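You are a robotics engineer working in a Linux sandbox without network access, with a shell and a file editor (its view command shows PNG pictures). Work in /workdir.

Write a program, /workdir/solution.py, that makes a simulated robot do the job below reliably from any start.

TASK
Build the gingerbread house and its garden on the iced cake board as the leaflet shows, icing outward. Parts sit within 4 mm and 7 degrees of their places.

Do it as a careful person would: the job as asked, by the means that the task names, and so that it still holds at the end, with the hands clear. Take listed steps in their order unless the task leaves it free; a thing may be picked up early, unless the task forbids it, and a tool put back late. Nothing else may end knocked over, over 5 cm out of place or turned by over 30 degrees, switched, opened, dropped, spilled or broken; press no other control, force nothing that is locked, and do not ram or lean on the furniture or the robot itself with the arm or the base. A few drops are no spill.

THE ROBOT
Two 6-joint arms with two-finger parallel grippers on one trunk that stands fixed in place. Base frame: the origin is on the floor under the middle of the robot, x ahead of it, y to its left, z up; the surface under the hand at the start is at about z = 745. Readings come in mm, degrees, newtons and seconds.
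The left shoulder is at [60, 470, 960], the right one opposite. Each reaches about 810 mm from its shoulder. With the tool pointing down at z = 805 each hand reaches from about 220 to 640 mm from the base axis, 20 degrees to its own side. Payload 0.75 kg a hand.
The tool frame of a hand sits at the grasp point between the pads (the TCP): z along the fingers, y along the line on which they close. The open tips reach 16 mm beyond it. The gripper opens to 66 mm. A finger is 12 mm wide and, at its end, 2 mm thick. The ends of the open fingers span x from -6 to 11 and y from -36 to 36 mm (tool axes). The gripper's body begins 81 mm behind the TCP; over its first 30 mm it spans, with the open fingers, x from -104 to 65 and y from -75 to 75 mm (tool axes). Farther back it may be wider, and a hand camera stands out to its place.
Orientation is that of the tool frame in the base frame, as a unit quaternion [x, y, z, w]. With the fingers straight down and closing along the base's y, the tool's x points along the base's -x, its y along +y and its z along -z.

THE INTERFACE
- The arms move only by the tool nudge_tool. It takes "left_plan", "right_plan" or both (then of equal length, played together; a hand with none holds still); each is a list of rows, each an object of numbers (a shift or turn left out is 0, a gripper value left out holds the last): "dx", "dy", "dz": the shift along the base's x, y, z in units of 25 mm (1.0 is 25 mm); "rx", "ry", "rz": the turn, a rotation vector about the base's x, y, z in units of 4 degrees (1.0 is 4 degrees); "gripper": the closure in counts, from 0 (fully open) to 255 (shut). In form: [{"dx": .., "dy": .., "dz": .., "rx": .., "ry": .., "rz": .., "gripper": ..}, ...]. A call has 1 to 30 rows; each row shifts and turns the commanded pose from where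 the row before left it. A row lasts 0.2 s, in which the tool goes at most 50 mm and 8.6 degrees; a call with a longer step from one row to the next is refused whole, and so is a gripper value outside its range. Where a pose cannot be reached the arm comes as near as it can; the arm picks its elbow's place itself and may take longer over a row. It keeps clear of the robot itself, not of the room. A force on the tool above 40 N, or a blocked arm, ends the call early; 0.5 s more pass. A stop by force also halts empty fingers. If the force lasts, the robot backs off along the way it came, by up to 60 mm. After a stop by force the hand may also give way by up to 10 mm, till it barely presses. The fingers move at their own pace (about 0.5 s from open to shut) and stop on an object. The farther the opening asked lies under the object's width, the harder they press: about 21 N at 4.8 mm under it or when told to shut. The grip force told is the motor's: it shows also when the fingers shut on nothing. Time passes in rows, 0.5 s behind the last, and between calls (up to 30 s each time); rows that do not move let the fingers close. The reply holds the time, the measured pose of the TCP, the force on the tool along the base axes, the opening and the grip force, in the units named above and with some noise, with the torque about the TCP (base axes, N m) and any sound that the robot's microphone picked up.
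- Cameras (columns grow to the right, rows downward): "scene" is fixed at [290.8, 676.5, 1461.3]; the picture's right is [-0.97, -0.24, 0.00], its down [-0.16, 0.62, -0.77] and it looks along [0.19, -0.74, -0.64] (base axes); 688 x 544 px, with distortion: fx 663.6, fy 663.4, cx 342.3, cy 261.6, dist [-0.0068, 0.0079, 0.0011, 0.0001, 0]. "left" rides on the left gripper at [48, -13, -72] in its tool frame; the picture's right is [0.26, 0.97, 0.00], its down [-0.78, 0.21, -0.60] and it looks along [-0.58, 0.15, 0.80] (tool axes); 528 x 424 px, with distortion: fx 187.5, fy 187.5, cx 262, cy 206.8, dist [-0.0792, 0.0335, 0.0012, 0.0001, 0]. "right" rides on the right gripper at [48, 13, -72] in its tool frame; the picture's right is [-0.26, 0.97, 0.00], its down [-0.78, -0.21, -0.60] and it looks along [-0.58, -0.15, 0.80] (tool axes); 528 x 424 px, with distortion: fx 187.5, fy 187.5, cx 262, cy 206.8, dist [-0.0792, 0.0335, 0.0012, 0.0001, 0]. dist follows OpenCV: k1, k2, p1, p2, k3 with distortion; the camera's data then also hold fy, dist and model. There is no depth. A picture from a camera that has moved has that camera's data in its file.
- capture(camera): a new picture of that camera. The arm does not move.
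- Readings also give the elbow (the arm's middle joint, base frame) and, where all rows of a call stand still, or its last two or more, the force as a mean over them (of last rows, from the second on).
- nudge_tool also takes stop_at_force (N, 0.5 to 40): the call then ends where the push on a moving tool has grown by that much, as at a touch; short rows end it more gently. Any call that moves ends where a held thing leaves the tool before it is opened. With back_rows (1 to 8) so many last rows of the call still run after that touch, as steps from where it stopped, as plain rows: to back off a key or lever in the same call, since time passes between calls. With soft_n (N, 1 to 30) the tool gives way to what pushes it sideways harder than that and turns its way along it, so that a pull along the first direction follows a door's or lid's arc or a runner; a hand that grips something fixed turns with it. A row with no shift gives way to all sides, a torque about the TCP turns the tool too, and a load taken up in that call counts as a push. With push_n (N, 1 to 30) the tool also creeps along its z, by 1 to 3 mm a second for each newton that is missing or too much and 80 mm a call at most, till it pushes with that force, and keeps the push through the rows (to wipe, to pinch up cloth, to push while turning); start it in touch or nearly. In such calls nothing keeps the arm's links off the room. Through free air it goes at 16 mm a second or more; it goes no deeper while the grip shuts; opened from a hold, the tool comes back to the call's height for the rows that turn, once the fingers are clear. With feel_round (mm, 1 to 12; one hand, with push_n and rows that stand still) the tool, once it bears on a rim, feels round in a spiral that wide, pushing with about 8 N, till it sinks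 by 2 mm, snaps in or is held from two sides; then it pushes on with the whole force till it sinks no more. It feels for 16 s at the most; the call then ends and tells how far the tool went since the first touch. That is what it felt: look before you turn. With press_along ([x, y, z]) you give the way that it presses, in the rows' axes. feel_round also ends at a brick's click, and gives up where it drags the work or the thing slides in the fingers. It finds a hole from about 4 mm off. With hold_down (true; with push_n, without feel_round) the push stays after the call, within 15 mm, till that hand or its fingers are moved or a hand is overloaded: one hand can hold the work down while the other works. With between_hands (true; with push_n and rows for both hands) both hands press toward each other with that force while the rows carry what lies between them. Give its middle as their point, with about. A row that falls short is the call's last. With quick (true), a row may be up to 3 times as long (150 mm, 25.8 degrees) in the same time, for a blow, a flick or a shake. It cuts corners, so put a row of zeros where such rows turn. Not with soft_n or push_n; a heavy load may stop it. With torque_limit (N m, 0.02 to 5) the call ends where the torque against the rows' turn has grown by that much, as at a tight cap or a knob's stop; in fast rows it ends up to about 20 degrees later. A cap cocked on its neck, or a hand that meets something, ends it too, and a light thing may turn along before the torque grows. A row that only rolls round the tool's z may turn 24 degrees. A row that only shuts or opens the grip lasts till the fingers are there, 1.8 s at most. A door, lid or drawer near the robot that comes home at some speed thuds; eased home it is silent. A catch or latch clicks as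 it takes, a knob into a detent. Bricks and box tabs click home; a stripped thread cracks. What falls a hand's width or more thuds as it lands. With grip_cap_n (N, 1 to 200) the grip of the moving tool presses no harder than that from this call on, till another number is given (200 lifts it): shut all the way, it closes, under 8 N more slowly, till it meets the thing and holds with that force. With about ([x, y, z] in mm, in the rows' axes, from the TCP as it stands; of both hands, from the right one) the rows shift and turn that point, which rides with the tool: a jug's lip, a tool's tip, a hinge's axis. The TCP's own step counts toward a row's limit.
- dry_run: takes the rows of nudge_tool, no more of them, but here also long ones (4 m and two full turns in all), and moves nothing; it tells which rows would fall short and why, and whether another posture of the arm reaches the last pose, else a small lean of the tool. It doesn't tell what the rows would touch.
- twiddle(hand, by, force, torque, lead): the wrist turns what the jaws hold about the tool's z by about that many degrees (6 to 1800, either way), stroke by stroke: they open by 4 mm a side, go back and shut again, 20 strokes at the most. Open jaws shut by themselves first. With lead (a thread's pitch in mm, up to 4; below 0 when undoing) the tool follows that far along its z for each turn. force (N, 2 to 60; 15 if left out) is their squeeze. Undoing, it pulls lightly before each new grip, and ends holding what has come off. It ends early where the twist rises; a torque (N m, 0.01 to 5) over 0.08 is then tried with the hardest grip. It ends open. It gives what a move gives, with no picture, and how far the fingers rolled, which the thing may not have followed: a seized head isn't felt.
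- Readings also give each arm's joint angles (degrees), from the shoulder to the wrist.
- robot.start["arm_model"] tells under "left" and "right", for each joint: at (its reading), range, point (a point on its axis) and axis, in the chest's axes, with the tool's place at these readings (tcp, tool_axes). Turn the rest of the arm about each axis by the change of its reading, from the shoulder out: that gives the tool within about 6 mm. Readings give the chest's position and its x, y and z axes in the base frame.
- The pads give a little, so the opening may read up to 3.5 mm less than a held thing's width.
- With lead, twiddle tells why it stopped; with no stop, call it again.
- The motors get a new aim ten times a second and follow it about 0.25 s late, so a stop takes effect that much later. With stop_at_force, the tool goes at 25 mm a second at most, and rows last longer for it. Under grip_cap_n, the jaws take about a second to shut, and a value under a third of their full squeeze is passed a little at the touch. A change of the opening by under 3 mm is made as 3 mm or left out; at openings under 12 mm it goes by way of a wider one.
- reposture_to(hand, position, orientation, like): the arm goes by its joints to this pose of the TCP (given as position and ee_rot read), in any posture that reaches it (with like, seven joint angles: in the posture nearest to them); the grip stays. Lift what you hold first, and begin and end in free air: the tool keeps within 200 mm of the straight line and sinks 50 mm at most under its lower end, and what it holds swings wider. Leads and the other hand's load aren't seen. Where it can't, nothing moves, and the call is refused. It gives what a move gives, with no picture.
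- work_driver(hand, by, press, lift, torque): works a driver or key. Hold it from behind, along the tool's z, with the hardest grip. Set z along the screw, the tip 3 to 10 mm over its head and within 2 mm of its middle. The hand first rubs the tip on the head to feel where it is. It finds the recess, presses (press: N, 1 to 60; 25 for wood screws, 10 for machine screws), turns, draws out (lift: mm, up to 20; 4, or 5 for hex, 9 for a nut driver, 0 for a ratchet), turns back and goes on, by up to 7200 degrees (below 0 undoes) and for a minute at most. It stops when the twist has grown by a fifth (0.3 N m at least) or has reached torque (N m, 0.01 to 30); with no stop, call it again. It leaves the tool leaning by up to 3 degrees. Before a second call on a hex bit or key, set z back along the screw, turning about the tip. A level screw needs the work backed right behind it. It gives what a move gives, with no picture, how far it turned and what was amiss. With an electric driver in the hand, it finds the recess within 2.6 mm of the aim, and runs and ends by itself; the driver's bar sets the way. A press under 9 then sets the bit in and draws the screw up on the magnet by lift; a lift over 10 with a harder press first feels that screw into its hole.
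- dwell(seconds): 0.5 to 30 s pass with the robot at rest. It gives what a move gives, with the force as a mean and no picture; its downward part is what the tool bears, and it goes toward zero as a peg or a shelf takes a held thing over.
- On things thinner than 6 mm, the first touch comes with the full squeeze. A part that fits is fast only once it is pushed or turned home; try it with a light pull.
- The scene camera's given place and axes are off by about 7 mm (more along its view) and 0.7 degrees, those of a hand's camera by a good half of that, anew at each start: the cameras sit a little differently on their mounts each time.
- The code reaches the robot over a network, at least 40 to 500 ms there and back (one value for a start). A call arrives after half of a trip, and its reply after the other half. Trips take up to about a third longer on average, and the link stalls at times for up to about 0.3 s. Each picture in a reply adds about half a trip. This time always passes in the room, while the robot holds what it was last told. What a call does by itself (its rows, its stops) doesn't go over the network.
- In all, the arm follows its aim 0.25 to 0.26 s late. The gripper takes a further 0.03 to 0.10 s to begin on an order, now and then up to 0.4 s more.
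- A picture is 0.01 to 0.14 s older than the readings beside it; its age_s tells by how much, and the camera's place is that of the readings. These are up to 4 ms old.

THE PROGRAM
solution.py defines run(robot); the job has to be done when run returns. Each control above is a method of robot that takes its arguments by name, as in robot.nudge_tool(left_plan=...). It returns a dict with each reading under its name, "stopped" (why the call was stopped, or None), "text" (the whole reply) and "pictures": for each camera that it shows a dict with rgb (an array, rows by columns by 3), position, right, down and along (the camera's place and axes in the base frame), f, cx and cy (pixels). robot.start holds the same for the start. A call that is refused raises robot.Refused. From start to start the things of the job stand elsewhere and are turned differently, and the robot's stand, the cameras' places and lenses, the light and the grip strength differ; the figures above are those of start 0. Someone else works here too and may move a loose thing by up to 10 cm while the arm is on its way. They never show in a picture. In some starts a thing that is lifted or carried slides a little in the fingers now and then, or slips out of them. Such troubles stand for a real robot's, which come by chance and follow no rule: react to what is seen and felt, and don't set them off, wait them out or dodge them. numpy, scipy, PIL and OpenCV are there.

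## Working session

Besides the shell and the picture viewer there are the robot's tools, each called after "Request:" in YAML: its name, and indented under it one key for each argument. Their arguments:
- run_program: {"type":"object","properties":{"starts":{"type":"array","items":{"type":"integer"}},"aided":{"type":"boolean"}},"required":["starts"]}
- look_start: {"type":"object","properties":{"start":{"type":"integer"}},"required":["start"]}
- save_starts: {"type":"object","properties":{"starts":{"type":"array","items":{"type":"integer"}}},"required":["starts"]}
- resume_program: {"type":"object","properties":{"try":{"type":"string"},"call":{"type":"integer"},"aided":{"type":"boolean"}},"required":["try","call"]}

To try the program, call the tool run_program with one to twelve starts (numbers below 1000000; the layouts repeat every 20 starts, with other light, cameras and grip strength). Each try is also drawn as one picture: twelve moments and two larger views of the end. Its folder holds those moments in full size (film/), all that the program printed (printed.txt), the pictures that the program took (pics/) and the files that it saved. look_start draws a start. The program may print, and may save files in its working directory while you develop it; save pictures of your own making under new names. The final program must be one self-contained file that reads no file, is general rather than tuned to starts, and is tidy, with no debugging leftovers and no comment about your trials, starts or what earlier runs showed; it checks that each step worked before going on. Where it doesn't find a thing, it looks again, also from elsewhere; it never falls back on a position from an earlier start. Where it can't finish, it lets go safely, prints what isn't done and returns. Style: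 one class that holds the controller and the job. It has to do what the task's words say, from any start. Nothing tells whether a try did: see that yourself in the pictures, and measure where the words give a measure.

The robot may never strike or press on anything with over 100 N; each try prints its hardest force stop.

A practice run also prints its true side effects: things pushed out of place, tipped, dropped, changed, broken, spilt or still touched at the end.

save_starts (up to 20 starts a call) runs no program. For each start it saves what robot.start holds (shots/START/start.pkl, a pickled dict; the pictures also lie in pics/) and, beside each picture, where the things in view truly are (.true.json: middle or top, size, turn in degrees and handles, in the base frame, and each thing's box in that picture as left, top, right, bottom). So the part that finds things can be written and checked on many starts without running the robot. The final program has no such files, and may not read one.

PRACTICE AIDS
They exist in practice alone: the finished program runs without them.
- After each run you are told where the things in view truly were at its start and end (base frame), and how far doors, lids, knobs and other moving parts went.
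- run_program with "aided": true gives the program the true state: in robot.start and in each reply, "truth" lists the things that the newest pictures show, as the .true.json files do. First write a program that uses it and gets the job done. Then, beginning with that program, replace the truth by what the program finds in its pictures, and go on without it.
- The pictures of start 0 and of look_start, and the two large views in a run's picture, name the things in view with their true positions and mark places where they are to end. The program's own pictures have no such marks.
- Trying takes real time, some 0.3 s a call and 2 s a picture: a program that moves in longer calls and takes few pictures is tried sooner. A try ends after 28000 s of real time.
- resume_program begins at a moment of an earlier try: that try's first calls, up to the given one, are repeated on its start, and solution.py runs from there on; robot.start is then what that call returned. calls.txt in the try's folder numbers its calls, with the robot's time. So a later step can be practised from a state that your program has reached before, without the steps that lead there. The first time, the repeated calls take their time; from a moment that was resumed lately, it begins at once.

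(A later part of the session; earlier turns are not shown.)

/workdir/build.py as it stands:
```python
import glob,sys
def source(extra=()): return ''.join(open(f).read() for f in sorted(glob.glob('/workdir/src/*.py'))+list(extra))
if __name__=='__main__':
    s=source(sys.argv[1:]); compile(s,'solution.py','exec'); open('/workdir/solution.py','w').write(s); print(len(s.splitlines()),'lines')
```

```bash
cd /workdir && cat fake.py && cat hooks.py && cat exp.py
```

```text
"""kinematic stand-in for the robot: catches programming errors only"""
import pickle,sys,os,numpy as np
D_='/tmp/fake'+sys.argv[1]; os.system(f'rm -rf {D_}; mkdir {D_}'); os.chdir(D_)
exec(compile(open('/workdir/solution.py').read(),'/workdir/solution.py','exec'))
import json
class Fake:
    class Refused(Exception): pass
    def __init__(s,n):
        s.start=pickle.load(open(f'/workdir/shots/{n}/start.pkl','rb')); s.start['truth']=json.load(open(f'/workdir/shots/{n}/pics/000_scene.true.json'))['things']
        s.T={h:forward(h,read_angles(h,s.start)) for h in HANDS}; s.gap={h:66 for h in HANDS}; s.t=0
        s.M={h:inv(s.T[h])@camera_pose(s.start['pictures'][h]) for h in HANDS}
    def reply(s):
        o=dict(stopped=None,text='time_s',time_s=s.t,pictures={})
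        for h in HANDS:
            q=inverse(h,s.T[h]); T,P,_=chain(h,q)
            o.update({h+'_joint angles':np.insert(q/DEG*JOINT_SIGN[h],2,0),h+'_position':T[:3,3],h+'_elbow':P[2],h+'_ee_rot':Rotation.from_matrix(T[:3,:3]).as_quat(),h+'_finger_gap':s.gap[h],h+'_contact_force':[0,0,0],h+'_grasp_force':0})
        return o
    def reposture_to(s,hand,position,orientation,like=None): s.T[hand]=pose(position,Rotation.from_quat(orientation).as_matrix()); s.t+=.8; return s.reply()
    def nudge_tool(s,**k):
        for h in HANDS:
            for r in k.get(h+'_plan',[]):
                T=s.T[h]; s.T[h]=pose(T[:3,3]+25*np.array([r['d'+a] for a in 'xyz']),rot(4*DEG*np.array([r['r'+a] for a in 'xyz']))@T[:3,:3]); s.t+=.2
                if 'gripper' in r: s.gap[h]=65.9-.2555*r['gripper'] if r['gripper']<255 else s.gap[h]-PLAY
        s.t+=.7; return s.reply()
    def capture(s,camera):
        p=dict(s.start['pictures'][camera])
        if camera!='scene': T=s.T[camera]@s.M[camera]; p.update(position=T[:3,3],right=T[:3,0],down=T[:3,1],along=T[:3,2])
        return dict(text='taken',pictures={camera:p})
def ex(self,view,bodies):
    view.T=world(view.frame); G=edge_groups([view],bodies,self.scene(),7)
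    if G:
        for e in G: e.found,e.merit=e.uv,np.ones(len(e.uv))
        B=self.belief; J=group_sensitivity(B,G); H=block_diag(*[edge_equations(view,e,1.5)[0] for e in G]); PJ=B.P@J.T
        B.P=B.P-PJ@np.linalg.solve(H@J@PJ+np.eye(len(H)),H)@PJ.T; B.P=(B.P+B.P.T)/2
    for b in bodies: b.sighting=(sum(len(e.uv) for e in G if e.body is b),)*2
    return [True]*len(bodies)
_examine=ex
def _follow(self,views,part):
    for v in views: ex(self,v,[part])
    self.trials=[(0,1,1)]; return True
def friction_band(arm,q): return np.zeros(6),np.zeros(6)
_inch0=Builder.inch
def inch2(self,arm,T,*a,**k):
    p=arm.held
    if p is not None and getattr(p,'goal',None) is not None and not p.kind.drop:
        S=world(self.board)@p.goal; way=S[:3,:3]@p.kind.way; h=np.mean((apply(T@p.T,p.kind.keys)-apply(S,p.kind.keys))@way)
        if h<0: T=shifted(T,-way*h)
    return _inch0(self,arm,T,*a,**k)
Builder.inch=inch2
exec(open('/workdir/boot.py').read())
def PRESET(b): boot(b,int(sys.argv[1]))
run(Fake(int(sys.argv[1])))
# ======== development hooks (never in the final file)
import pickle, time, traceback
np.set_printoptions(precision=1,suppress=True,linewidth=190)
LOG=open('log.txt','w'); VIEWS=[]; CLOCK=[0.0]; DEPTH=[0,0]
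def log(*a): print('%6.1f'%CLOCK[0]+' '*DEPTH[0],*a,file=LOG,flush=True)
CAP=[10**6]
class Enough(Exception): pass
class Spy:
    def __init__(s,r): s.r=r; s.start=r.start; s.Refused=r.Refused; s.n=0; s.truth=r.start.get('truth')
    def __getattr__(s,name):
        def call(**k):
            if s.n>=CAP[0]: raise Enough()
            o=getattr(s.r,name)(**k); s.n+=1; CLOCK[0]=o.get('time_s',CLOCK[0]); s.truth=o.get('truth')
            if o.get('stopped'): log('STOPPED',o['stopped'])
            for l in o['text'].split('\n'):
                if not l.startswith(('time_s','left','right','chest','taken','stops so far')): log('TEXT',l[:300])
            s.last=o if 'time_s' in o else getattr(s,'last',None)
            return o
        return call
def brief(x):
    if isinstance(x,Record): return getattr(x,'name',None) or getattr(x,'hand','?')
    if isinstance(x,list): return '['+','.join(brief(y) for y in x[:3])+']'
    if isinstance(x,np.ndarray): return str(x[:3,3]) if x.shape==(4,4) else ''
    return '%.3g'%x if isinstance(x,float) else str(x)[:12]
def trace(name):
    f=getattr(Builder,name)
    def g(self,*a,**k):
        log(f'#{self.robot.n}',name,*[brief(x) for x in a]); DEPTH[0]+=1; t=time.process_time()
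        try: return f(self,*a,**k)
        finally:
            DEPTH[0]-=1
            if time.process_time()-t>3 and name not in('put','pick','hand_over'): log('(%s took %.1fs cpu)'%(name,time.process_time()-t))
    setattr(Builder,name,g)
_glide=Builder.glide
def glide(self,arm,T,*a,**k):
    d=apart(world(arm.tool),T)[0]; n=self.robot.n; _glide(self,arm,T,*a,**k); W=world(arm.tool)
    log('glide %s %.1f n%d miss'%(arm.hand[0],d,self.robot.n-n),W[:3,3]-T[:3,3],'%.1fdeg'%(apart(W,T)[1]/DEG),'F',np.round(self.reply[arm.hand+'_contact_force']),'gap',arm.gap); DEPTH[1]=0
def glide_(self,*a,**k): DEPTH[1]=1; glide(self,*a,**k)
Builder.glide=glide_
_inch=Builder.inch
def inch(self,arm,T,*a,**k):
    _inch(self,arm,T,*a,**k); W=world(arm.tool)
    p=arm.held
    if not DEPTH[1]:
        if getattr(p,'goal',None) is not None: s=self.standing(p,p.goal); log('inch h %.1f%s'%(s.height,'P' if len(a)>2 and np.any(a[2]) else ''),'(%.1f %.1f)'%tuple(s.aside[p.kind.way==0]))
        else: log('inch',arm.hand[0],W[:3,3],'miss',W[:3,3]-T[:3,3],'F',np.round(self.reply[arm.hand+'_contact_force']),'gap',arm.gap)
Builder.inch=inch
_gap=Builder.set_gap
def set_gap(self,arm,gap,*a): _gap(self,arm,gap,*a); log('gap',arm.hand[0],gap,'->',arm.gap,'grip',self.reply[arm.hand+'_grasp_force'])
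Builder.set_gap=set_gap
NV=[0]
def keep_view(self,view):
    cam=next((h for h,a in self.arms.items() if a.camera is view.frame),'scene')
    d=dict(jpg=cv2.imencode('.png',view.rgb.astype('uint8'))[1],K=view.K,dist=view.dist,T=view.T,cam=cam,truth=self.robot.truth,call=self.robot.n,q={h:a.q for h,a in self.arms.items()},
        bodies=[(b.name,world(b)) for b in self.bodies if b.known],arms={h:(world(a.tool),a.gap,true_angles(a,a.q)) for h,a in self.arms.items()})
    with open('views.pkl','ab') as f: pickle.dump(d,f)
    NV[0]+=1; return 'V%d %s'%(NV[0]-1,cam[0])
def true_off(self,b):
    t=self.robot.truth or []; B=[x for x in t if x['name']=='iced cake board']; c=apply(world(b),b.form.middle)
    t=[x for x in t if b.name.split()[0][:4] in x['name'] and np.linalg.norm(x['centre']-c)<22]
    if not(t and B): return ''
    B=flat(*B[0]['centre'][:2],B[0]['yaw']*DEG,758.7)@b.goal; m=b.form.middle
    return 'ERR %s'%(apply(inv(world(self.board)@b.goal),c)-apply(inv(B),t[0]['centre']))
_examine=Builder.examine
def examine(self,view,bodies,*a,**k):
    before=[inv(world(view.frame))@world(b) for b in bodies]; r=_examine(self,view,bodies,*a,**k); s=[]
    for b,T,v in zip(bodies,before,r):
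        if b.sighting[1]>=10: s.append('%s %d/%d%s %.1f'%(b.name[:9],*b.sighting,'' if v else '!',np.linalg.norm(apply(inv(view.T)@world(b),b.form.middle)-apply(T,b.form.middle))))
    log(keep_view(self,view),'; '.join(s))
    return r
Builder.examine=examine
_put=Builder.put
def put(self,part,option,*a,**k):
    part.goal=option.seat
    try: return _put(self,part,option,*a,**k)
    finally: part.goal=None
Builder.put=put
def show_plan(p):
    if p: log('PLAN',' '.join('held' if o is None else '%s@%s tilt %.0f depth %.0f'%(o.hand[0],apply(o.G,PINCH).round(),np.arccos(-(getattr(o,'T',np.eye(4))@o.G)[2,2])/DEG,o.depth) for o in p),'cost %.1f'%p[-1].cost,'' if p[-1].place is not None else 'stopover at %s'%p[-1].T[:3,3])
_carry=Builder.carry_out
def carry_out(self,part,p): show_plan(p); return _carry(self,part,p)
Builder.carry_out=carry_out
_init=Setback.__init__
def _sb(self,*a): _init(self,*a); log('SETBACK',*a)
Setback.__init__=_sb
for n in 'plan pick hand_over put set_down watch travel retire fetch slide working_pose rack_pose inspect overlook prepare'.split():
    if hasattr(Builder,n): trace(n)
def _consts():
    C={}
    for k,v in list(globals().items()):
        if k.isupper() and isinstance(v,Record): C[k]=v
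    for k,v in KINDS.items(): C['K'+k]=v; C.setdefault('F'+k,v.form)
    for k,P in STEPS:
        for i,p in enumerate(P): C['P%s%d'%(k,i)]=p
    for k,v in FINGERS.items(): C['FI%s'%k]=v
    return C
def dump_state(b,path):
    ids={}
    for k,v in _consts().items(): ids.setdefault(id(v),k)
    class P(pickle.Pickler):
        def persistent_id(s,o): return ids.get(id(o))
    d={k:v for k,v in vars(b).items() if k not in('robot','reply')}; d['studies']={}
    lens={h:a.lens for h,a in b.arms.items()}
    for a in b.arms.values(): a.lens=Record(**{k:v for k,v in vars(a.lens).items() if not(isinstance(v,np.ndarray) and v.size>5000) and k!='maps'},maps={},shape_={k:(v.shape,v.dtype) for k,v in vars(a.lens).items() if isinstance(v,np.ndarray) and v.size>5000})
    try:
        with open(path,'wb') as f: P(f).dump(d)
    finally:
        for h,a in b.arms.items(): a.lens=lens[h]
def load_state(path):
    C=_consts()
    class U(pickle.Unpickler):
        def persistent_load(s,k): return C[k]
    b=Builder.__new__(Builder); vars(b).update(U(open(path,'rb')).load()); b.robot=Record(n=0,truth=None)
    for a in b.arms.values():
        for k,(s,t) in a.lens.shape_.items(): setattr(a.lens,k,np.zeros(s,t))
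    return b
THE=[None]; NSB=[0]
_binit=Builder.__init__
def _bi(self,*a): _binit(self,*a); THE[0]=self
Builder.__init__=_bi
def _sb2(self,*a):
    _init(self,*a); log('SETBACK%d'%NSB[0],*a)
    if THE[0] is not None and NSB[0]<8: dump_state(THE[0],'sb%d.pkl'%NSB[0])
    NSB[0]+=1
Setback.__init__=_sb2
_adv=Builder.advance
def advance(self):
    dump_state(self,'st%04d.pkl'%self.robot.n); return _adv(self)
Builder.advance=advance

AIMS=[]
_ta=Builder.take_aim
def take_aim(self,arm,aim):
    _ta(self,arm,aim); AIMS.append((self.robot.n,arm.hand,aim,arm.q,self.reply[arm.hand+'_contact_force'],self.reply.get(arm.hand+'_wrist_torque')))
Builder.take_aim=take_aim
_sight=Builder.sight
def sight(self,part,base):
    if not os.path.exists('si%04d.pkl'%self.robot.n) and len(SI)<90: SI.append(1); dump_state(self,'si%04d.pkl'%self.robot.n)
    r=_sight(self,part,base); s=self.standing(part,part.seat)
    log('SIGHT h %.1f top %.1f (%.1f %.1f) ang %.1f doubt %.1f'%(s.height,s.top,*s.aside[part.kind.way==0],s.angle/DEG,doubt(self.belief,part,self.board,part.kind.keys)),true_off(self,part))
    return r
_follow=Builder.follow
VO=[]; _votes=votes
def votes(*a): VO.append(_votes(*a)); return VO[-1]
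def follow(self,views,part):
    T=part.T; VO.clear(); r=_follow(self,views,part); k=int(np.argmax([(v[0]+6)/(v[1]+20)-.04*(j>0) for j,v in enumerate(VO)]))
    log('FOLLOW %d/%d'%tuple(VO[0])+(' ->%d %d/%d'%(k,*VO[k]) if k else '')+('' if r else ' ??' if r is None else ' !!')+' moved %.1f %.1fdeg'%(apart(T@pose(part.kind.centre),part.T@pose(part.kind.centre))[0],apart(T,part.T)[1]/DEG))
    return r
Builder.follow=follow
SI=[]; Builder.sight=sight
import os
NUMBER={(290.8, 676.5): 0, (99.0, -826.3): 1, (105.4, -814.7): 2, (-313.9, 700.6): 3, (-216.3, -979.4): 4, (-200.3, -999.4): 5, (221.9, 630.9): 6, (-0.9, -1171.7): 7, (298.6, -934.0): 8, (7.2, -954.1): 9, (-119.5, -798.9): 10, (-5.6, 653.9): 11, (124.8, -803.5): 12, (140.4, -1230.8): 13, (137.9, -799.8): 14, (-500.3, -882.9): 15, (207.5, -767.3): 16, (-196.5, 832.2): 17, (-28.2, -1132.3): 18, (-402.4, -1046.8): 19}
GARDEN=()
def run(robot):
    pickle.dump(robot.start,open('start.pkl','wb'))
    p=robot.start['pictures']['scene']['position']; n=NUMBER.get((round(float(p[0]),1),round(float(p[1]),1)))
    b=Builder(Spy(robot))
    import builtins
    said=[]
    globals()['print']=lambda *a,**k: builtins.print(*a,**k) if 'file' in k else (said.append(a[0]),log('PRINT',*a))
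    if GARDEN:
        CAP[0]=850; skip=[s for s,_ in (STEPS[:5] if n in GARDEN else STEPS[5:])]; _fp=Builder.free_places
        Builder.free_places=lambda self,name: [] if name in skip else _fp(self,name)
    else: CAP[0]=2600
    try:
        if 'PRESET' in globals(): PRESET(b)
        b.build()
    except Enough: said.append('CAP')
    except Exception: log(traceback.format_exc()); said.append('CRASH')
    pickle.dump(AIMS,open('aims.pkl','wb'))
    builtins.print(said[-1][:30],'| placed',sum(x.place is not None for x in b.bodies),'setbacks',len(said)-1,'calls',b.robot.n,'cpu %.0f'%time.process_time())
```

```bash
cd /workdir && sed -i 's/    self.trials=\[(0,1,1)\]; return True/    VO.append((1,1)); return True/' fake.py && python build.py hooks.py exp.py && wc solution.py && (OMP_NUM_THREADS=1 timeout 560 python fake.py 3 > /tmp/f3.txt 2>&1 & OMP_NUM_THREADS=1 timeout 560 python fake.py 8 > /tmp/f8.txt 2>&1; wait; cat /tmp/f3.txt /tmp/f8.txt; tail -5 /tmp/fake3/log.txt /tmp/fake8/log.txt)
```

```text
2742 lines
  2742  18138 142653 solution.py
The house and its garden are b | placed 16 setbacks 0 calls 966 cpu 146
The house and its garden are b | placed 16 setbacks 0 calls 1233 cpu 262tail: option used in invalid context -- 5
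```

```bash
cd /workdir && cat src/h_job.py
```

```text
    # ---- handling

    def holder(self, part):
        return next((arm for arm in self.arms.values() if arm.held is part), None)

    def company(self, part, reach):
        """The part and the things near it."""
        middle = apply(world(part), part.form.middle)
        return [part] + [body for body in self.bodies if body.known and body is not part and body.form is not LEAFLET
                         and not self.holder(body) and box_distance(body.form.box, apply(inv(world(body)), middle)) < reach]

    def confirm(self, arm, part):
        """Looks at a part and its neighbours; one that is not seen where it was is missing."""
        if self.holder(part):
            if self.check_hold(self.holder(part), helpers=[arm]) is False:
                raise Setback(f"the {part.name} is not seen in the fingers")
            return
        bodies = self.company(part, 40)
        verdicts = self.look(arm, bodies)
        if verdicts[0] is False:
            self.lose(next((body for body, found in zip(bodies, verdicts) if body is part.parent and found is False), part))
            raise Setback(f"the {part.name} is not where it was")

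    def leave(self, arm):
        """Takes the hand out of a tight spot by the way that it came."""
        exit_, arm.exit = arm.exit, None
        if exit_ is not None:
            self.glide(arm, exit_, free=not arm.held)
            self.rest(arm)

    def let_go(self, arm):
        arm.held = None
        self.set_gap(arm, arm.grasp.width + PLAY)
        arm.exit = backed(world(arm.tool), arm.grasp.depth + 16)
        self.leave(arm)

    def grips(self, arm):
        return max(arm.grasp.width - 5, 1.5) < arm.gap < arm.grasp.width + 3

    def reach_for(self, arm, part, option, grip, press=0.0):
        """Brings the open fingers round a part, by sight, and shuts them on it."""
        def tool(back):
            return backed(world(part) @ option.G, back)

        pinch, standoff = [apply(option.G, PINCH)], option.depth + 14
        if doubt(self.belief, part, arm.tool, pinch) > 3:
            self.watch(arm, self.company(part, 40), arm.tool, pinch, good=1.5)
            self.confirm(arm, part)
        self.travel(arm, angles_for(arm, tool(standoff + 6)), option.width + PLAY, self.holder(part) is None)
        self.confirm(arm, part)
        arm.grasp, arm.exit, W = option, tool(standoff + 6), gauge(tool(0), [PINCH])
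        self.settle(arm, tool(standoff), W, 1.8)
        self.glide(arm, tool(0))
        self.settle(arm, tool(0), W, 1.1)
        if press:
            self.inch(arm, shifted(tool(0), -Z * press), W, free=False)
        self.set_gap(arm, 0, grip)
        if not self.grips(arm):
            self.let_go(arm)
            raise Setback(f"the fingers missed the {part.name}")

    def take_over(self, arm, part):
        """Notes that a part now rides with the arm, centred and squared up by its fingers."""
        H = inv(world(arm.tool)) @ world(part)
        by_faces = part.form.slabs and abs(H[1, 1]) > 0.7
        if by_faces:
            H = pose(PINCH) @ pose(R=rot(np.cross(H[:3, 1], Y) * np.sign(H[1, 1]))) @ pose(-PINCH) @ H
        middle = apply(H, part.kind.centre if part.form is LOLLIPOP else apply(inv(H), PINCH) * (X + Z if by_faces else Z))
        if not self.holder(part):
            part.haunts = [(part.parent, part.T)]
        set_frame(self.belief, part, shifted(H, -Y * middle[1]), six(1.0, 1.5), arm.tool)
        arm.held, arm.taken, arm.tries = part, part.T, 0

    def check_grasp(self, arm):
        """Calls for a new plan if the part has slid or turned too far in the fingers."""
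        shift, turn = apart(inv(arm.held.T), arm.grasp.G)
        if shift > 7 or turn > 9 * DEG:
            arm.grasp.G = inv(arm.held.T)
            raise Setback(f"the {arm.held.name} has slid in the fingers")

    def check_hold(self, arm, bodies=(), helpers=()):
        """Sees how the part lies in the fingers now, and where some other things are; tells whether the part was found."""
        if not self.grips(arm):
            raise Setback(f"the {arm.held.name} has slipped out")
        loosen(self.belief, arm.held, six(0.6, 0.8))
        views = [self.picture(camera) for camera in (*helpers, arm, None)]
        for view in views:
            self.examine(view, bodies)
        return self.follow(views, arm.held)

    def pick(self, part, option):
        arm = self.arms[option.hand]
        part.misses += 1
        if part.misses > 3:
            self.lose(part)
            part.ghosts, part.haunts, part.misses = part.ghosts + [world(part)], [], 0
            raise Setback(f"that was not the {part.name}")
        self.reach_for(arm, part, option, part.kind.grip)
        self.take_over(arm, part)
        part.misses = 0
        start, arm.exit = world(part), shifted(world(arm.tool), option.way * option.rise)
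        self.leave(arm)
        found = self.check_hold(arm, self.company(part, 80)[1:])
        short = 20 if found is False else option.rise - (world(part) - start)[:3, 3] @ option.way
        if short > 8:
            self.glide(arm, shifted(world(arm.tool), option.way * short), free=False)

    def hand_over(self, part, option):
        giver, taker = self.holder(part), self.arms[option.hand]
        self.travel(giver, angles_for(giver, option.meeting @ inv(part.T)))
        self.check_hold(giver)
        self.reach_for(taker, part, option, part.kind.grip)
        self.take_over(taker, part)
        taker.exit = None
        self.let_go(giver)
        self.check_hold(taker, helpers=[giver])

    def set_down(self, part, option):
        """Lays a part down for the time being."""
        arm = self.holder(part)
        self.travel(arm, angles_for(arm, shifted(option.T, Z * 34) @ inv(part.T)))
        self.check_hold(arm, self.company(part, 120)[1:])
        arm.exit = world(arm.tool)
        self.glide(arm, shifted(option.T, Z * 4) @ inv(part.T))
        self.inch(arm, shifted(option.T, -Z) @ inv(part.T), free=False)
        hang(self.belief, part, None)
        loosen(self.belief, part, six(2, 4))
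        self.let_go(arm)

    def standing(self, part, seat):
        """How high a part's keys stand above a seat on the board, how far aside (in the seat's axes), and its angle to the seat."""
        D = inv(world(self.board) @ seat) @ world(part)
        D = min((D @ turn for turn in symmetries(part.kind)), key=lambda T: -np.trace(T))
        off, way = apply(D, part.kind.keys) - part.kind.keys, part.kind.way
        angle = np.linalg.norm(rotvec(D[:3, :3])) if part.form.slabs else np.arccos(min(D[2, 2], 1))
        return Record(height=np.mean(off @ way), top=np.max(off @ way), aside=off.mean(0) * (way == 0), angle=angle)

    def sits(self, part, seat, drop=0):
        stands = self.standing(part, seat)
        return -4 < stands.top - drop < 2.8 and np.linalg.norm(stands.aside) < (3 if part.form is STICK else 5) and stands.angle < 6 * DEG

    def over_seat(self, part, height, aside=0):
        """The tool's pose that holds a part at a height above its seat."""
        return world(self.board) @ part.seat @ pose(part.kind.way * height + aside) @ inv(part.T)

    def sight(self, part, base):
        """Sees anew, by all cameras, how a part stands to the board and to the parts in their places; tells whether it was found."""
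        for body in base[1:]:
            if body.place is not None:
                set_frame(self.belief, body, body.place, six(0.7, 0.4), self.board)
        loosen(self.belief, part, six(0.7, 1.0))
        loosen(self.belief, self.board, six([0.8, 0.8, 0.2], [0.05, 0.05, 0.4]))
        views = [self.picture(camera) for camera in (*self.arms.values(), None)]
        boards = [self.examine(view, base)[0] for view in views]
        if False in boards and True not in boards:
            self.lose(self.board)
            raise Setback("the board is not where it was")
        return self.follow(views, part)

    def sight_well(self, arm, part, base, anew):
        """Has the other hand's camera watch a part that the arm holds over its seat, from elsewhere if it sees too little."""
        way_in = [s for rise in (0, part.kind.clear) for s in hand_solids(arm.hand, self.over_seat(part, rise), 30)]
        verdicts = []
        loosen(self.belief, part, self.freedom(part) * 0.15)
        for again in range(3):
            self.watch(self.other(arm), [part] + base, self.board, part.kind.keys, way_in, anew=anew or again > 0)
            verdicts.append(self.sight(part, base))
            if verdicts[-1] and doubt(self.belief, part, self.board, part.kind.keys) < 1.1 + 0.5 * again:
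                return
        if False in verdicts and True not in verdicts:
            raise Setback(f"the {part.name} is not seen in the fingers")

    def lower(self, part, stop, aside, W):
        """Takes a part down to a height; where it is held back, it is pushed straight along its way. Tells whether it got there."""
        arm, kind, force = self.holder(part), part.kind, 0
        way = (world(self.board) @ part.seat)[:3, :3] @ kind.way
        while (before := self.standing(part, part.seat).height) > stop + 1:
            step = 1.5 if force else min(max(before - stop, 3), 8 if kind.engage + 8 < before < kind.clear - 5 else 4.5)
            give = yielding(arm, apply(world(part), kind.keys.mean(0)), -way * force)
            self.inch(arm, self.over_seat(part, before - step, aside), W, False, give)
            stands = self.standing(part, part.seat)
            if before - stands.height > 1.3:
                aside, force = stands.aside if force else aside, 0
            elif force >= kind.push or stands.height < 1.5:
                return False
            else:
                force += 2.5
        return True

    def put(self, part, option):
        """Lowers a part into its place under the eyes of all cameras, and lets it go there.
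        Where it does not go in, it is tried wherever the place is then most likely to be."""
        arm, kind, part.seat = self.holder(part), part.kind, option.seat
        spotter, way = self.other(arm), (world(self.board) @ part.seat)[:3, :3] @ kind.way
        self.travel(arm, angles_for(arm, self.over_seat(part, kind.clear + 22)))
        base = [self.board] + [body for body in self.company(part, kind.clear + 90)[1:] if body.parent is self.board]
        arm.exit, arm.tries, part.haunts = world(arm.tool), arm.tries + 1, [(self.board, part.seat)]
        self.check_hold(arm, base)
        guesses, down = SCATTER @ np.eye(3)[kind.way == 0], False
        for attempt in range(12):
            self.rest(arm)
            if not self.grips(arm):
                raise Setback(f"the {part.name} has slipped out")
            if attempt % 6 == 0 or self.sight(part, base) is False:
                self.sight_well(arm, part, base, attempt > 0)
                odds = (1 + np.sum(guesses ** 2, 1) / 4) ** -2
            if attempt and self.sits(part, part.seat, kind.drop):
                break
            self.check_grasp(arm)
            stands = self.standing(part, part.seat)
            hover = stands.height if attempt else kind.clear + 3
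            if attempt and not down:
                hover += 4.5
                odds = odds * (1 - 0.92 * np.exp(-np.sum(((guesses - stands.aside) / kind.play) ** 4, 1)))
                self.inch(arm, shifted(world(arm.tool), way * 5), free=False)
            chance = np.exp(-np.sum(((guesses[:, None] - guesses) / kind.play) ** 2, 2)) @ odds
            aside = guesses[np.argmax(chance)] if stands.height > kind.engage - 5 else 0
            W = gauge(world(arm.tool), apply(part.T, kind.keys), way)
            self.settle(arm, self.over_seat(part, hover, aside), W, 0.85 if hover < kind.engage + 12 else 1.2, hover > kind.clear)
            down = self.lower(part, kind.engage + 3.5 if hover > kind.engage + 12 else kind.drop or -3, aside, W)
        else:
            raise Setback(f"the {part.name} does not go in")
        if part.form is LOLLIPOP:
            self.settle(arm, self.over_seat(part, 0), gauge(world(arm.tool), [part.T[:3, 3]]), 0.8, False)
        hang(self.belief, part, self.board)
        part.T = shifted(part.T, -part.seat[:3, :3] @ kind.way * kind.drop)
        self.let_go(arm)
        self.check_seat(part, base, spotter)
        part.place = option.place

    def check_seat(self, part, base, spotter):
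        """Sees that a part still sits in its seat with the hand off it; where it seems not to, looks again from elsewhere."""
        for again in range(3):
            if again:
                self.watch(spotter, [part] + base, self.board, part.kind.keys, anew=True)
            loosen(self.belief, part, six(1.0, 1.2))
            found = self.sight(part, base)
            if (found or found is None and again) and self.sits(part, part.seat):
                return
        if found is False or self.standing(part, part.seat).height < -7:
            self.lose(part)
        raise Setback(f"the {part.name} does not sit in its place")

    def slide(self, body, goal):
        """Slides the empty board or a rack over the table to a pose."""
        for _ in range(4):
            start, (handle, grasps) = world(body), handle_grasps(body.form, self.rng)
            if arrived(start, goal):
                return
            end = between(start, goal, 125 / max(apart(start, goal)[0], 125))
            skew = np.abs(np.cross(grasps.lever @ start[:3, :3].T, unit(end[:3, 3] - start[:3, 3]))[:, 2])
            offers = [make_offer(arm, handle, grasps, start[None], Z, 0) for arm in self.arms.values()]
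            for offer in offers:
                offer.cost = offer.cost + strain(offer.arm, end @ grasps.G) + skew / 30
            things, fixed = crowd(self.solids([body]) + BOUNDS), crowd(self.solids(self.family(body)) + BOUNDS)
            options = [o for offer in offers for o in free_options(offer, things, 6) if slack(hand_solids(o.hand, end @ o.G, 30), fixed) > 0]
            if not options:
                raise Setback(f"no grasp slides the {body.name}")
            option = min(options, key=lambda o: o.cost)
            arm = self.arms[option.hand]
            self.reach_for(arm, body, option, 25, press=2.5)
            grasp = inv(world(body)) @ world(arm.tool)
            aim = shifted(end @ grasp, -Z * 1.5)
            self.glide(arm, aim, free=False)
            lag = (aim - world(arm.tool))[:3, 3] * (X + Y)
            self.inch(arm, shifted(aim, unit(lag) * min(np.linalg.norm(lag), 20)), free=False)
            self.rest(arm)
            moved = world(arm.tool) @ inv(grasp)
            body.T = flat(*moved[:2, 3], yaw_of(moved), start[2, 3])
            loosen(self.belief, body, six([5, 5, 0], [0, 0, 3]))
            self.let_go(arm)
            self.glide(arm, backed(world(arm.tool), 25), 15)
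            self.confirm(arm, body)

    # ---- planning

    def give_offers(self, kind, grasps, T, arms=None):
        """Each arm's offer to bring a part to its seat at pose T."""
        way = T[:3, :3] @ kind.way
< truncated lines 281-294 >
...       later time. With no such grasps named, it goes in front of the right arm."""
        kind, arm, turns, things = part.kind, self.holder(part), symmetries(part.kind), crowd(self.solids([part]) + BOUNDS)
        grasps = gathered(kind, [self.held_grasp(arm)]) if arm else sample_grasps(kind, self.rng, 25000)
        givers, takes, best = [arm], [None], None
        if not arm:
            usable = np.isfinite([offer.cost[0] for offer in self.take_offers(kind, grasps, world(part))])
            givers = list(itertools.compress(self.arms.values(), usable.any(1)))
            grasps = chosen(grasps, np.flatnonzero(usable.any(0))[:250])
            takes = self.take_offers(kind, grasps, world(part), arms=givers)
        onward = [(self.arms[hand], gathered(kind, [o for o in gives if o.hand == hand])) for hand in {o.hand for o in gives}]
        spots = []
        for T in resting_poses(kind, world(self.board), self.front, things, self.rng, keep_off) if givers else ():
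            far = min(remoteness(giver.hand, T) for giver in givers) + min([remoteness(taker.hand, T) for taker, _ in onward] or [0])
            if far < 3:
                offers = [make_offer(taker, kind, theirs, T @ turns, Z, 34) for taker, theirs in onward]
                spots.append((far, min([offer.cost.min() for offer in offers] or [np.hypot(*T[:2, 3] - (380, -260)) / 150]), T, offers))
        for _, cost, T, offers in sorted(spots, key=lambda spot: spot[0] + spot[1])[:70]:
            limit = cost_of(best)
            if cost < limit - 1.5 and offers:
                cost = min([o.cost for offer in offers for o in free_options(offer, later or things, 3, 25)] or [np.inf])
            for giver, take in zip(givers, takes) if cost < limit - 1.5 else ():
                lay = make_offer(giver, kind, grasps, T @ turns, Z, 34)
                plan = direct_options(take, lay, things, limit - cost) if take else cheapest([None, o] for o in free_options(lay, things, 3))
                if plan:
                    plan[-1].cost += cost
                    best = cheapest([best, plan])
        if best:
            vars(best[-1]).update(place=None, seat=None, cost=best[-1].cost + STOPOVER_COST)
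        return best

    def free_places(self, name):
        return [place for place in dict(STEPS)[name] if not any(part.place is place for part in self.parts(name))]

    def plan(self, part, place, ahead=False):
        """Options that bring a part to a place on the board, or nearer to it: one to take it, and one for each grasp after that.
        Planned ahead, they are for the time when the part's step is due, except for those that only lay it down."""
        kind, board, arm, things = part.kind, world(self.board), self.holder(part), self.solids([part])
        if ahead:
            things = [s for s in things if s.body.parent is None] + others_built(board, part.name, place)
        things, grasps = crowd(things + BOUNDS), sample_grasps(kind, self.rng)
        gives = self.give_offers(kind, grasps, board @ place)
        if arm:
            held, takes = [self.held_grasp(arm)], []
            plan = cheapest([None, o] for o in free_options(self.give_offers(kind, gathered(kind, held), board @ place, [arm])[0], things))
        else:
            held, takes = [], self.take_offers(kind, grasps, world(part), part.parent is self.board)
            plan = cheapest(direct_options(take, give, things) for take, give in zip(takes, gives))
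        if cost_of(plan) > 5.5 and (kind.form.slabs or kind.form is STICK):
            takes, gives = ([o for offer in offers for o in free_options(offer, things, 120, 320, kind.form.radius / 4)] for offers in (takes, gives))
            plan = cheapest([plan, relay_options(self.arms, kind, held + takes, gives, things, self.rng)])
        elif cost_of(plan) > 5.5 and (not plan or part.stopovers < 4):
            gives = [o for offer in gives for o in free_options(offer, things)]
            plan = cheapest([plan, gives and self.stopover(part, [solid(BOARD, board)] * ahead, gives, things)])
            far_hand = max(HANDS, key=lambda hand: remoteness(hand, world(part)))
            if cost_of(plan) > 6.5 and any(o.hand == far_hand for o in gives):
                plan = self.stopover(part, (), as_options(sample_grasps(kind, self.rng, 40), far_hand)) or plan
        if plan and not hasattr(plan[-1], "place"):
            T = inv(board) @ plan[-1].T
            plan[-1].place, plan[-1].seat = place, shifted(T, -T[:3, :3] @ kind.way * kind.drop)
        return plan

    def carry_out(self, part, plan):
        if not plan:
            raise Setback(f"no grasp brings the {part.name} to its place")
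        if not self.holder(part):
            self.pick(part, plan[0])
        for option in plan[1:]:
            arm = self.holder(part)
            self.check_grasp(arm)
            if option.hand != arm.hand:
                self.hand_over(part, option)
        part.stopovers += plan[-1].place is None
        if plan[-1].seat is None:
            self.set_down(part, plan[-1])
        else:
            self.put(part, plan[-1])

    def access(self, board, name, place):
        """What it costs to give a part into a place last of its step, with the board at that pose and grasps to spare."""
        kind, built, costs = KINDS[name], crowd([solid(BOARD, board)] + others_built(board, name, place)), [12] * 3
        if id(place) not in self.studies:
            self.studies[id(place)] = sample_grasps(kind, self.rng, 1500 if kind.form.slabs else 600), {hand: {} for hand in HANDS}
        grasps, checked = self.studies[id(place)]
        for offer in self.give_offers(kind, grasps, board @ place):
            offer.checked = checked[offer.arm.hand]
            costs += [o.cost + 0.7 * (o.hand == "left") for o in free_options(offer, built, 4, 60, 15)]
        return sorted(costs)[:3] @ np.array([0.55, 0.3, 0.15])

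    def room_for(self, body, goal):
        """How much room the other boards and racks, with what they bear, leave a thing on its way to a pose."""
        fixed = [s for s in self.solids(self.family(body)) if not s.body.kind or s.body.parent]
        return slack(lane(body.form, world(body), goal)[1:], crowd(fixed + BOUNDS, -np.inf), 15)

    def working_pose(self):
        """A pose of the board, not far from its own, in which all places are within easy reach."""
        start, tasks = world(self.board), [(name, place) for name, places in STEPS[4:] for place in places]
        pulls = np.unique(np.linspace(0, max(start[0, 3] - self.front - 60, 0), 8))
        moves = itertools.product(-pulls, np.arange(-180, 181, 30), (0, -15, 15, -30, 30))
        best, least = start, np.inf
        for bother, x, y, turn in sorted((np.hypot(x, y) / 160 + abs(turn) / 30 + 0.6 * any((x, y, turn)), x, y, turn) for x, y, turn in moves):
            board, worst = shifted(start, (x, y, 0)) @ flat(0, 0, turn * DEG, 0), 0
            if bother + 0.8 > least:
                break
            room = self.room_for(self.board, board) if bother else 15
            bother += np.inf if room < 3 else (15 - room) / 20
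            for task in list(tasks):
                if bother + worst >= least:
                    break
                cost = self.access(board, *task)
                if cost > worst:
                    worst, tasks = cost, [task] + [other for other in tasks if other is not task]
            if bother + worst < least:
                best, least = board, bother + worst
        return best

    def reach_cost(self, part, move=0):
        grasps = sample_grasps(part.kind, self.rng, 800)
        return min(offer.cost.min() for offer in self.take_offers(part.kind, grasps, shifted(world(part), move)))

    def rack_pose(self, rack):
        """The nearest pose of a rack in which all that it bears is within easy reach."""
        start, parts = world(rack), self.family(rack)[1:]
        axis = start[:3, 1] * -np.sign(start[0, 1])
        for pull, way in itertools.product(range(25, 130, 15), (axis, -X)):
            goal = shifted(start, way * pull)
            if self.room_for(rack, goal) > 2 and all(self.reach_cost(part, way * (pull - 12)) < EASY for part in parts):
                return goal
        return start

    # ---- the job

    def clear(self, room, but=None):
        """Lays aside the loose sweets that take up some room."""
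        for part in self.bodies:
            if part.kind and part.parent is None and part is not but and slack([solid(part.form, world(part), margin=10)], crowd(room, -np.inf)) < 0:
                plan = self.stopover(part, room)
                if plan:
                    self.carry_out(part, plan)

    def fetch(self, body, goal):
        """Slides a thing to a pose, having laid aside the sweets that are in its way; tells whether it had to."""
        if arrived(world(body), goal):
            return False
        self.clear(lane(body.form, world(body), goal)[1:])
        self.slide(body, goal)
        return True

    def prepare(self):
        """Slides the empty board to where its places are within reach. Sweets that would have to be laid down on the way to their
        places are laid ready now, while nothing stands between the arms."""
        self.lay_down()
        while self.board_moves:
            self.board_goal = self.working_pose() if self.board_goal is None else self.board_goal
            moved = self.fetch(self.board, self.board_goal)
            self.board_goal, self.board_moves = None, (self.board_moves - 1) * moved
        for name, places in STEPS[7:]:
            for part, place in zip(self.parts(name), places):
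                while part.stopovers < 3 and (plan := self.plan(part, place, ahead=True)) and plan[-1].seat is None:
                    self.carry_out(part, plan)
        self.prepared = True

    def free_hands(self):
        """Takes the hands out of tight spots after a setback, and notes what has left them."""
        for arm in self.arms.values():
            if arm.held and not self.grips(arm):
                self.lose(arm.held)
            if arm.exit is not None and not arm.held:
                self.set_gap(arm, arm.grasp.width + PLAY)
            self.leave(arm)

    def lay_down(self):
        """Empties the hands onto a free spot."""
        for part in [arm.held for arm in self.arms.values() if arm.held]:
            self.carry_out(part, self.stopover(part))

    def recover(self):
        """Frees the hands and finds what is missing. A sweet that will not go in is laid down, to be seen and taken anew."""
        self.free_hands()
        for part in [arm.held for arm in self.arms.values() if arm.held and arm.tries > 1 and not arm.held.form.slabs]:
            self.lay_down()
            self.lose(part)
        self.find_missing()

    def next_task(self):
        """The part and the place that are due, or None."""
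        for name, places in STEPS:
            parts = self.parts(name)
            for part in parts:
                if part.place is None and part.parent is self.board:
                    part.place = next((place for place in self.free_places(name) if self.sits(part, place)), None)
            free = self.free_places(name)
            if free:
                if len(free) > 1 and name not in self.orders:
                    self.orders[name] = max(free, key=lambda place: self.access(world(self.board), name, place))
                place = self.orders[name] if len(free) > 1 else free[0]
                ranks = [(not self.holder(part), part.parent is not self.board, part.parent is None and meant is not place, k)
                         for k, (part, meant) in enumerate(zip(parts, places)) if part.place is None]
                return parts[min(ranks)[-1]], place
        return None

    def inspect(self):
        """Looks the work over from several sides; a part that bears no other and is off its place is due again."""
        parts = self.family(self.board)[1:]
        points, weight, verdicts = np.array([apply(world(part), part.form.middle) for part in parts]), np.ones(len(parts)), []
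        for part in parts:
            set_frame(self.belief, part, part.place, six(1.5, 2.0), self.board)
        for _ in range(3):
            view, seen = self.overlook(points, weight)
            weight *= 1 - 0.85 * seen
            verdicts.append(self.examine(view, [self.board] + parts)[1:])
        for part, found in zip(parts, zip(*verdicts)):
            gone = False in found and True not in found
            if part.kind.colour in ("ginger", "green"):
                if gone or not self.sits(part, part.place):
                    print(f"The {part.name} may have shifted.")
            elif gone:
                self.lose(part)
            elif not self.sits(part, part.place):
                part.place = None

    def advance(self):
        """Does the next piece of the job; tells whether there was one."""
        self.recover()
        if not self.homes:
            self.homes = [(body, world(body)) for body in self.bodies if body.name.endswith("rack")]
            self.front = min(apply(s.T, s.form.balls[:, :3])[:, 0].min() for s in self.solids())
        if not self.prepared:
            self.prepare()
        task = self.next_task()
        if task:
            part, place = task
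            if any(part.parent is rack for rack, _ in self.homes) and self.reach_cost(part) > EASY:
                self.fetch(part.parent, self.rack_pose(part.parent))
            if not self.holder(part):
                self.clear([solid(part.form, world(self.board) @ place)], part)
            self.carry_out(part, self.plan(part, place))
            self.inspected = False
            return True
        for rack, home in self.homes:
            if apart(world(rack), home)[0] > 35:
                self.fetch(rack, home)
        if self.inspected:
            return False
        self.inspect()
        self.inspected = True
        return True

    def build(self):
        """Goes on with the job as long as it gets anywhere, and ends with the hands empty and clear."""
        most, patience = 0, PATIENCE
        while patience:
            try:
                if not self.advance():
                    break
            except Setback as setback:
                print(f"Setback: {setback}.")
            placed = sum(body.place is not None for body in self.bodies)
            most, patience = max(most, placed), PATIENCE if placed > most else patience - 1
        for action in [self.free_hands, self.lay_down] * 3 + [lambda arm=arm: self.retire(arm) for arm in self.arms.values()] * 2:
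            try:
                action()
            except Setback as setback:
                print(f"Setback: {setback}.")
        undone = [body.name for body in self.bodies if body.kind and body.place is None]
        print("Not in place: " + ", ".join(undone) + "." if undone else "The house and its garden are built.")


def run(robot):
    Builder(robot).build()
```

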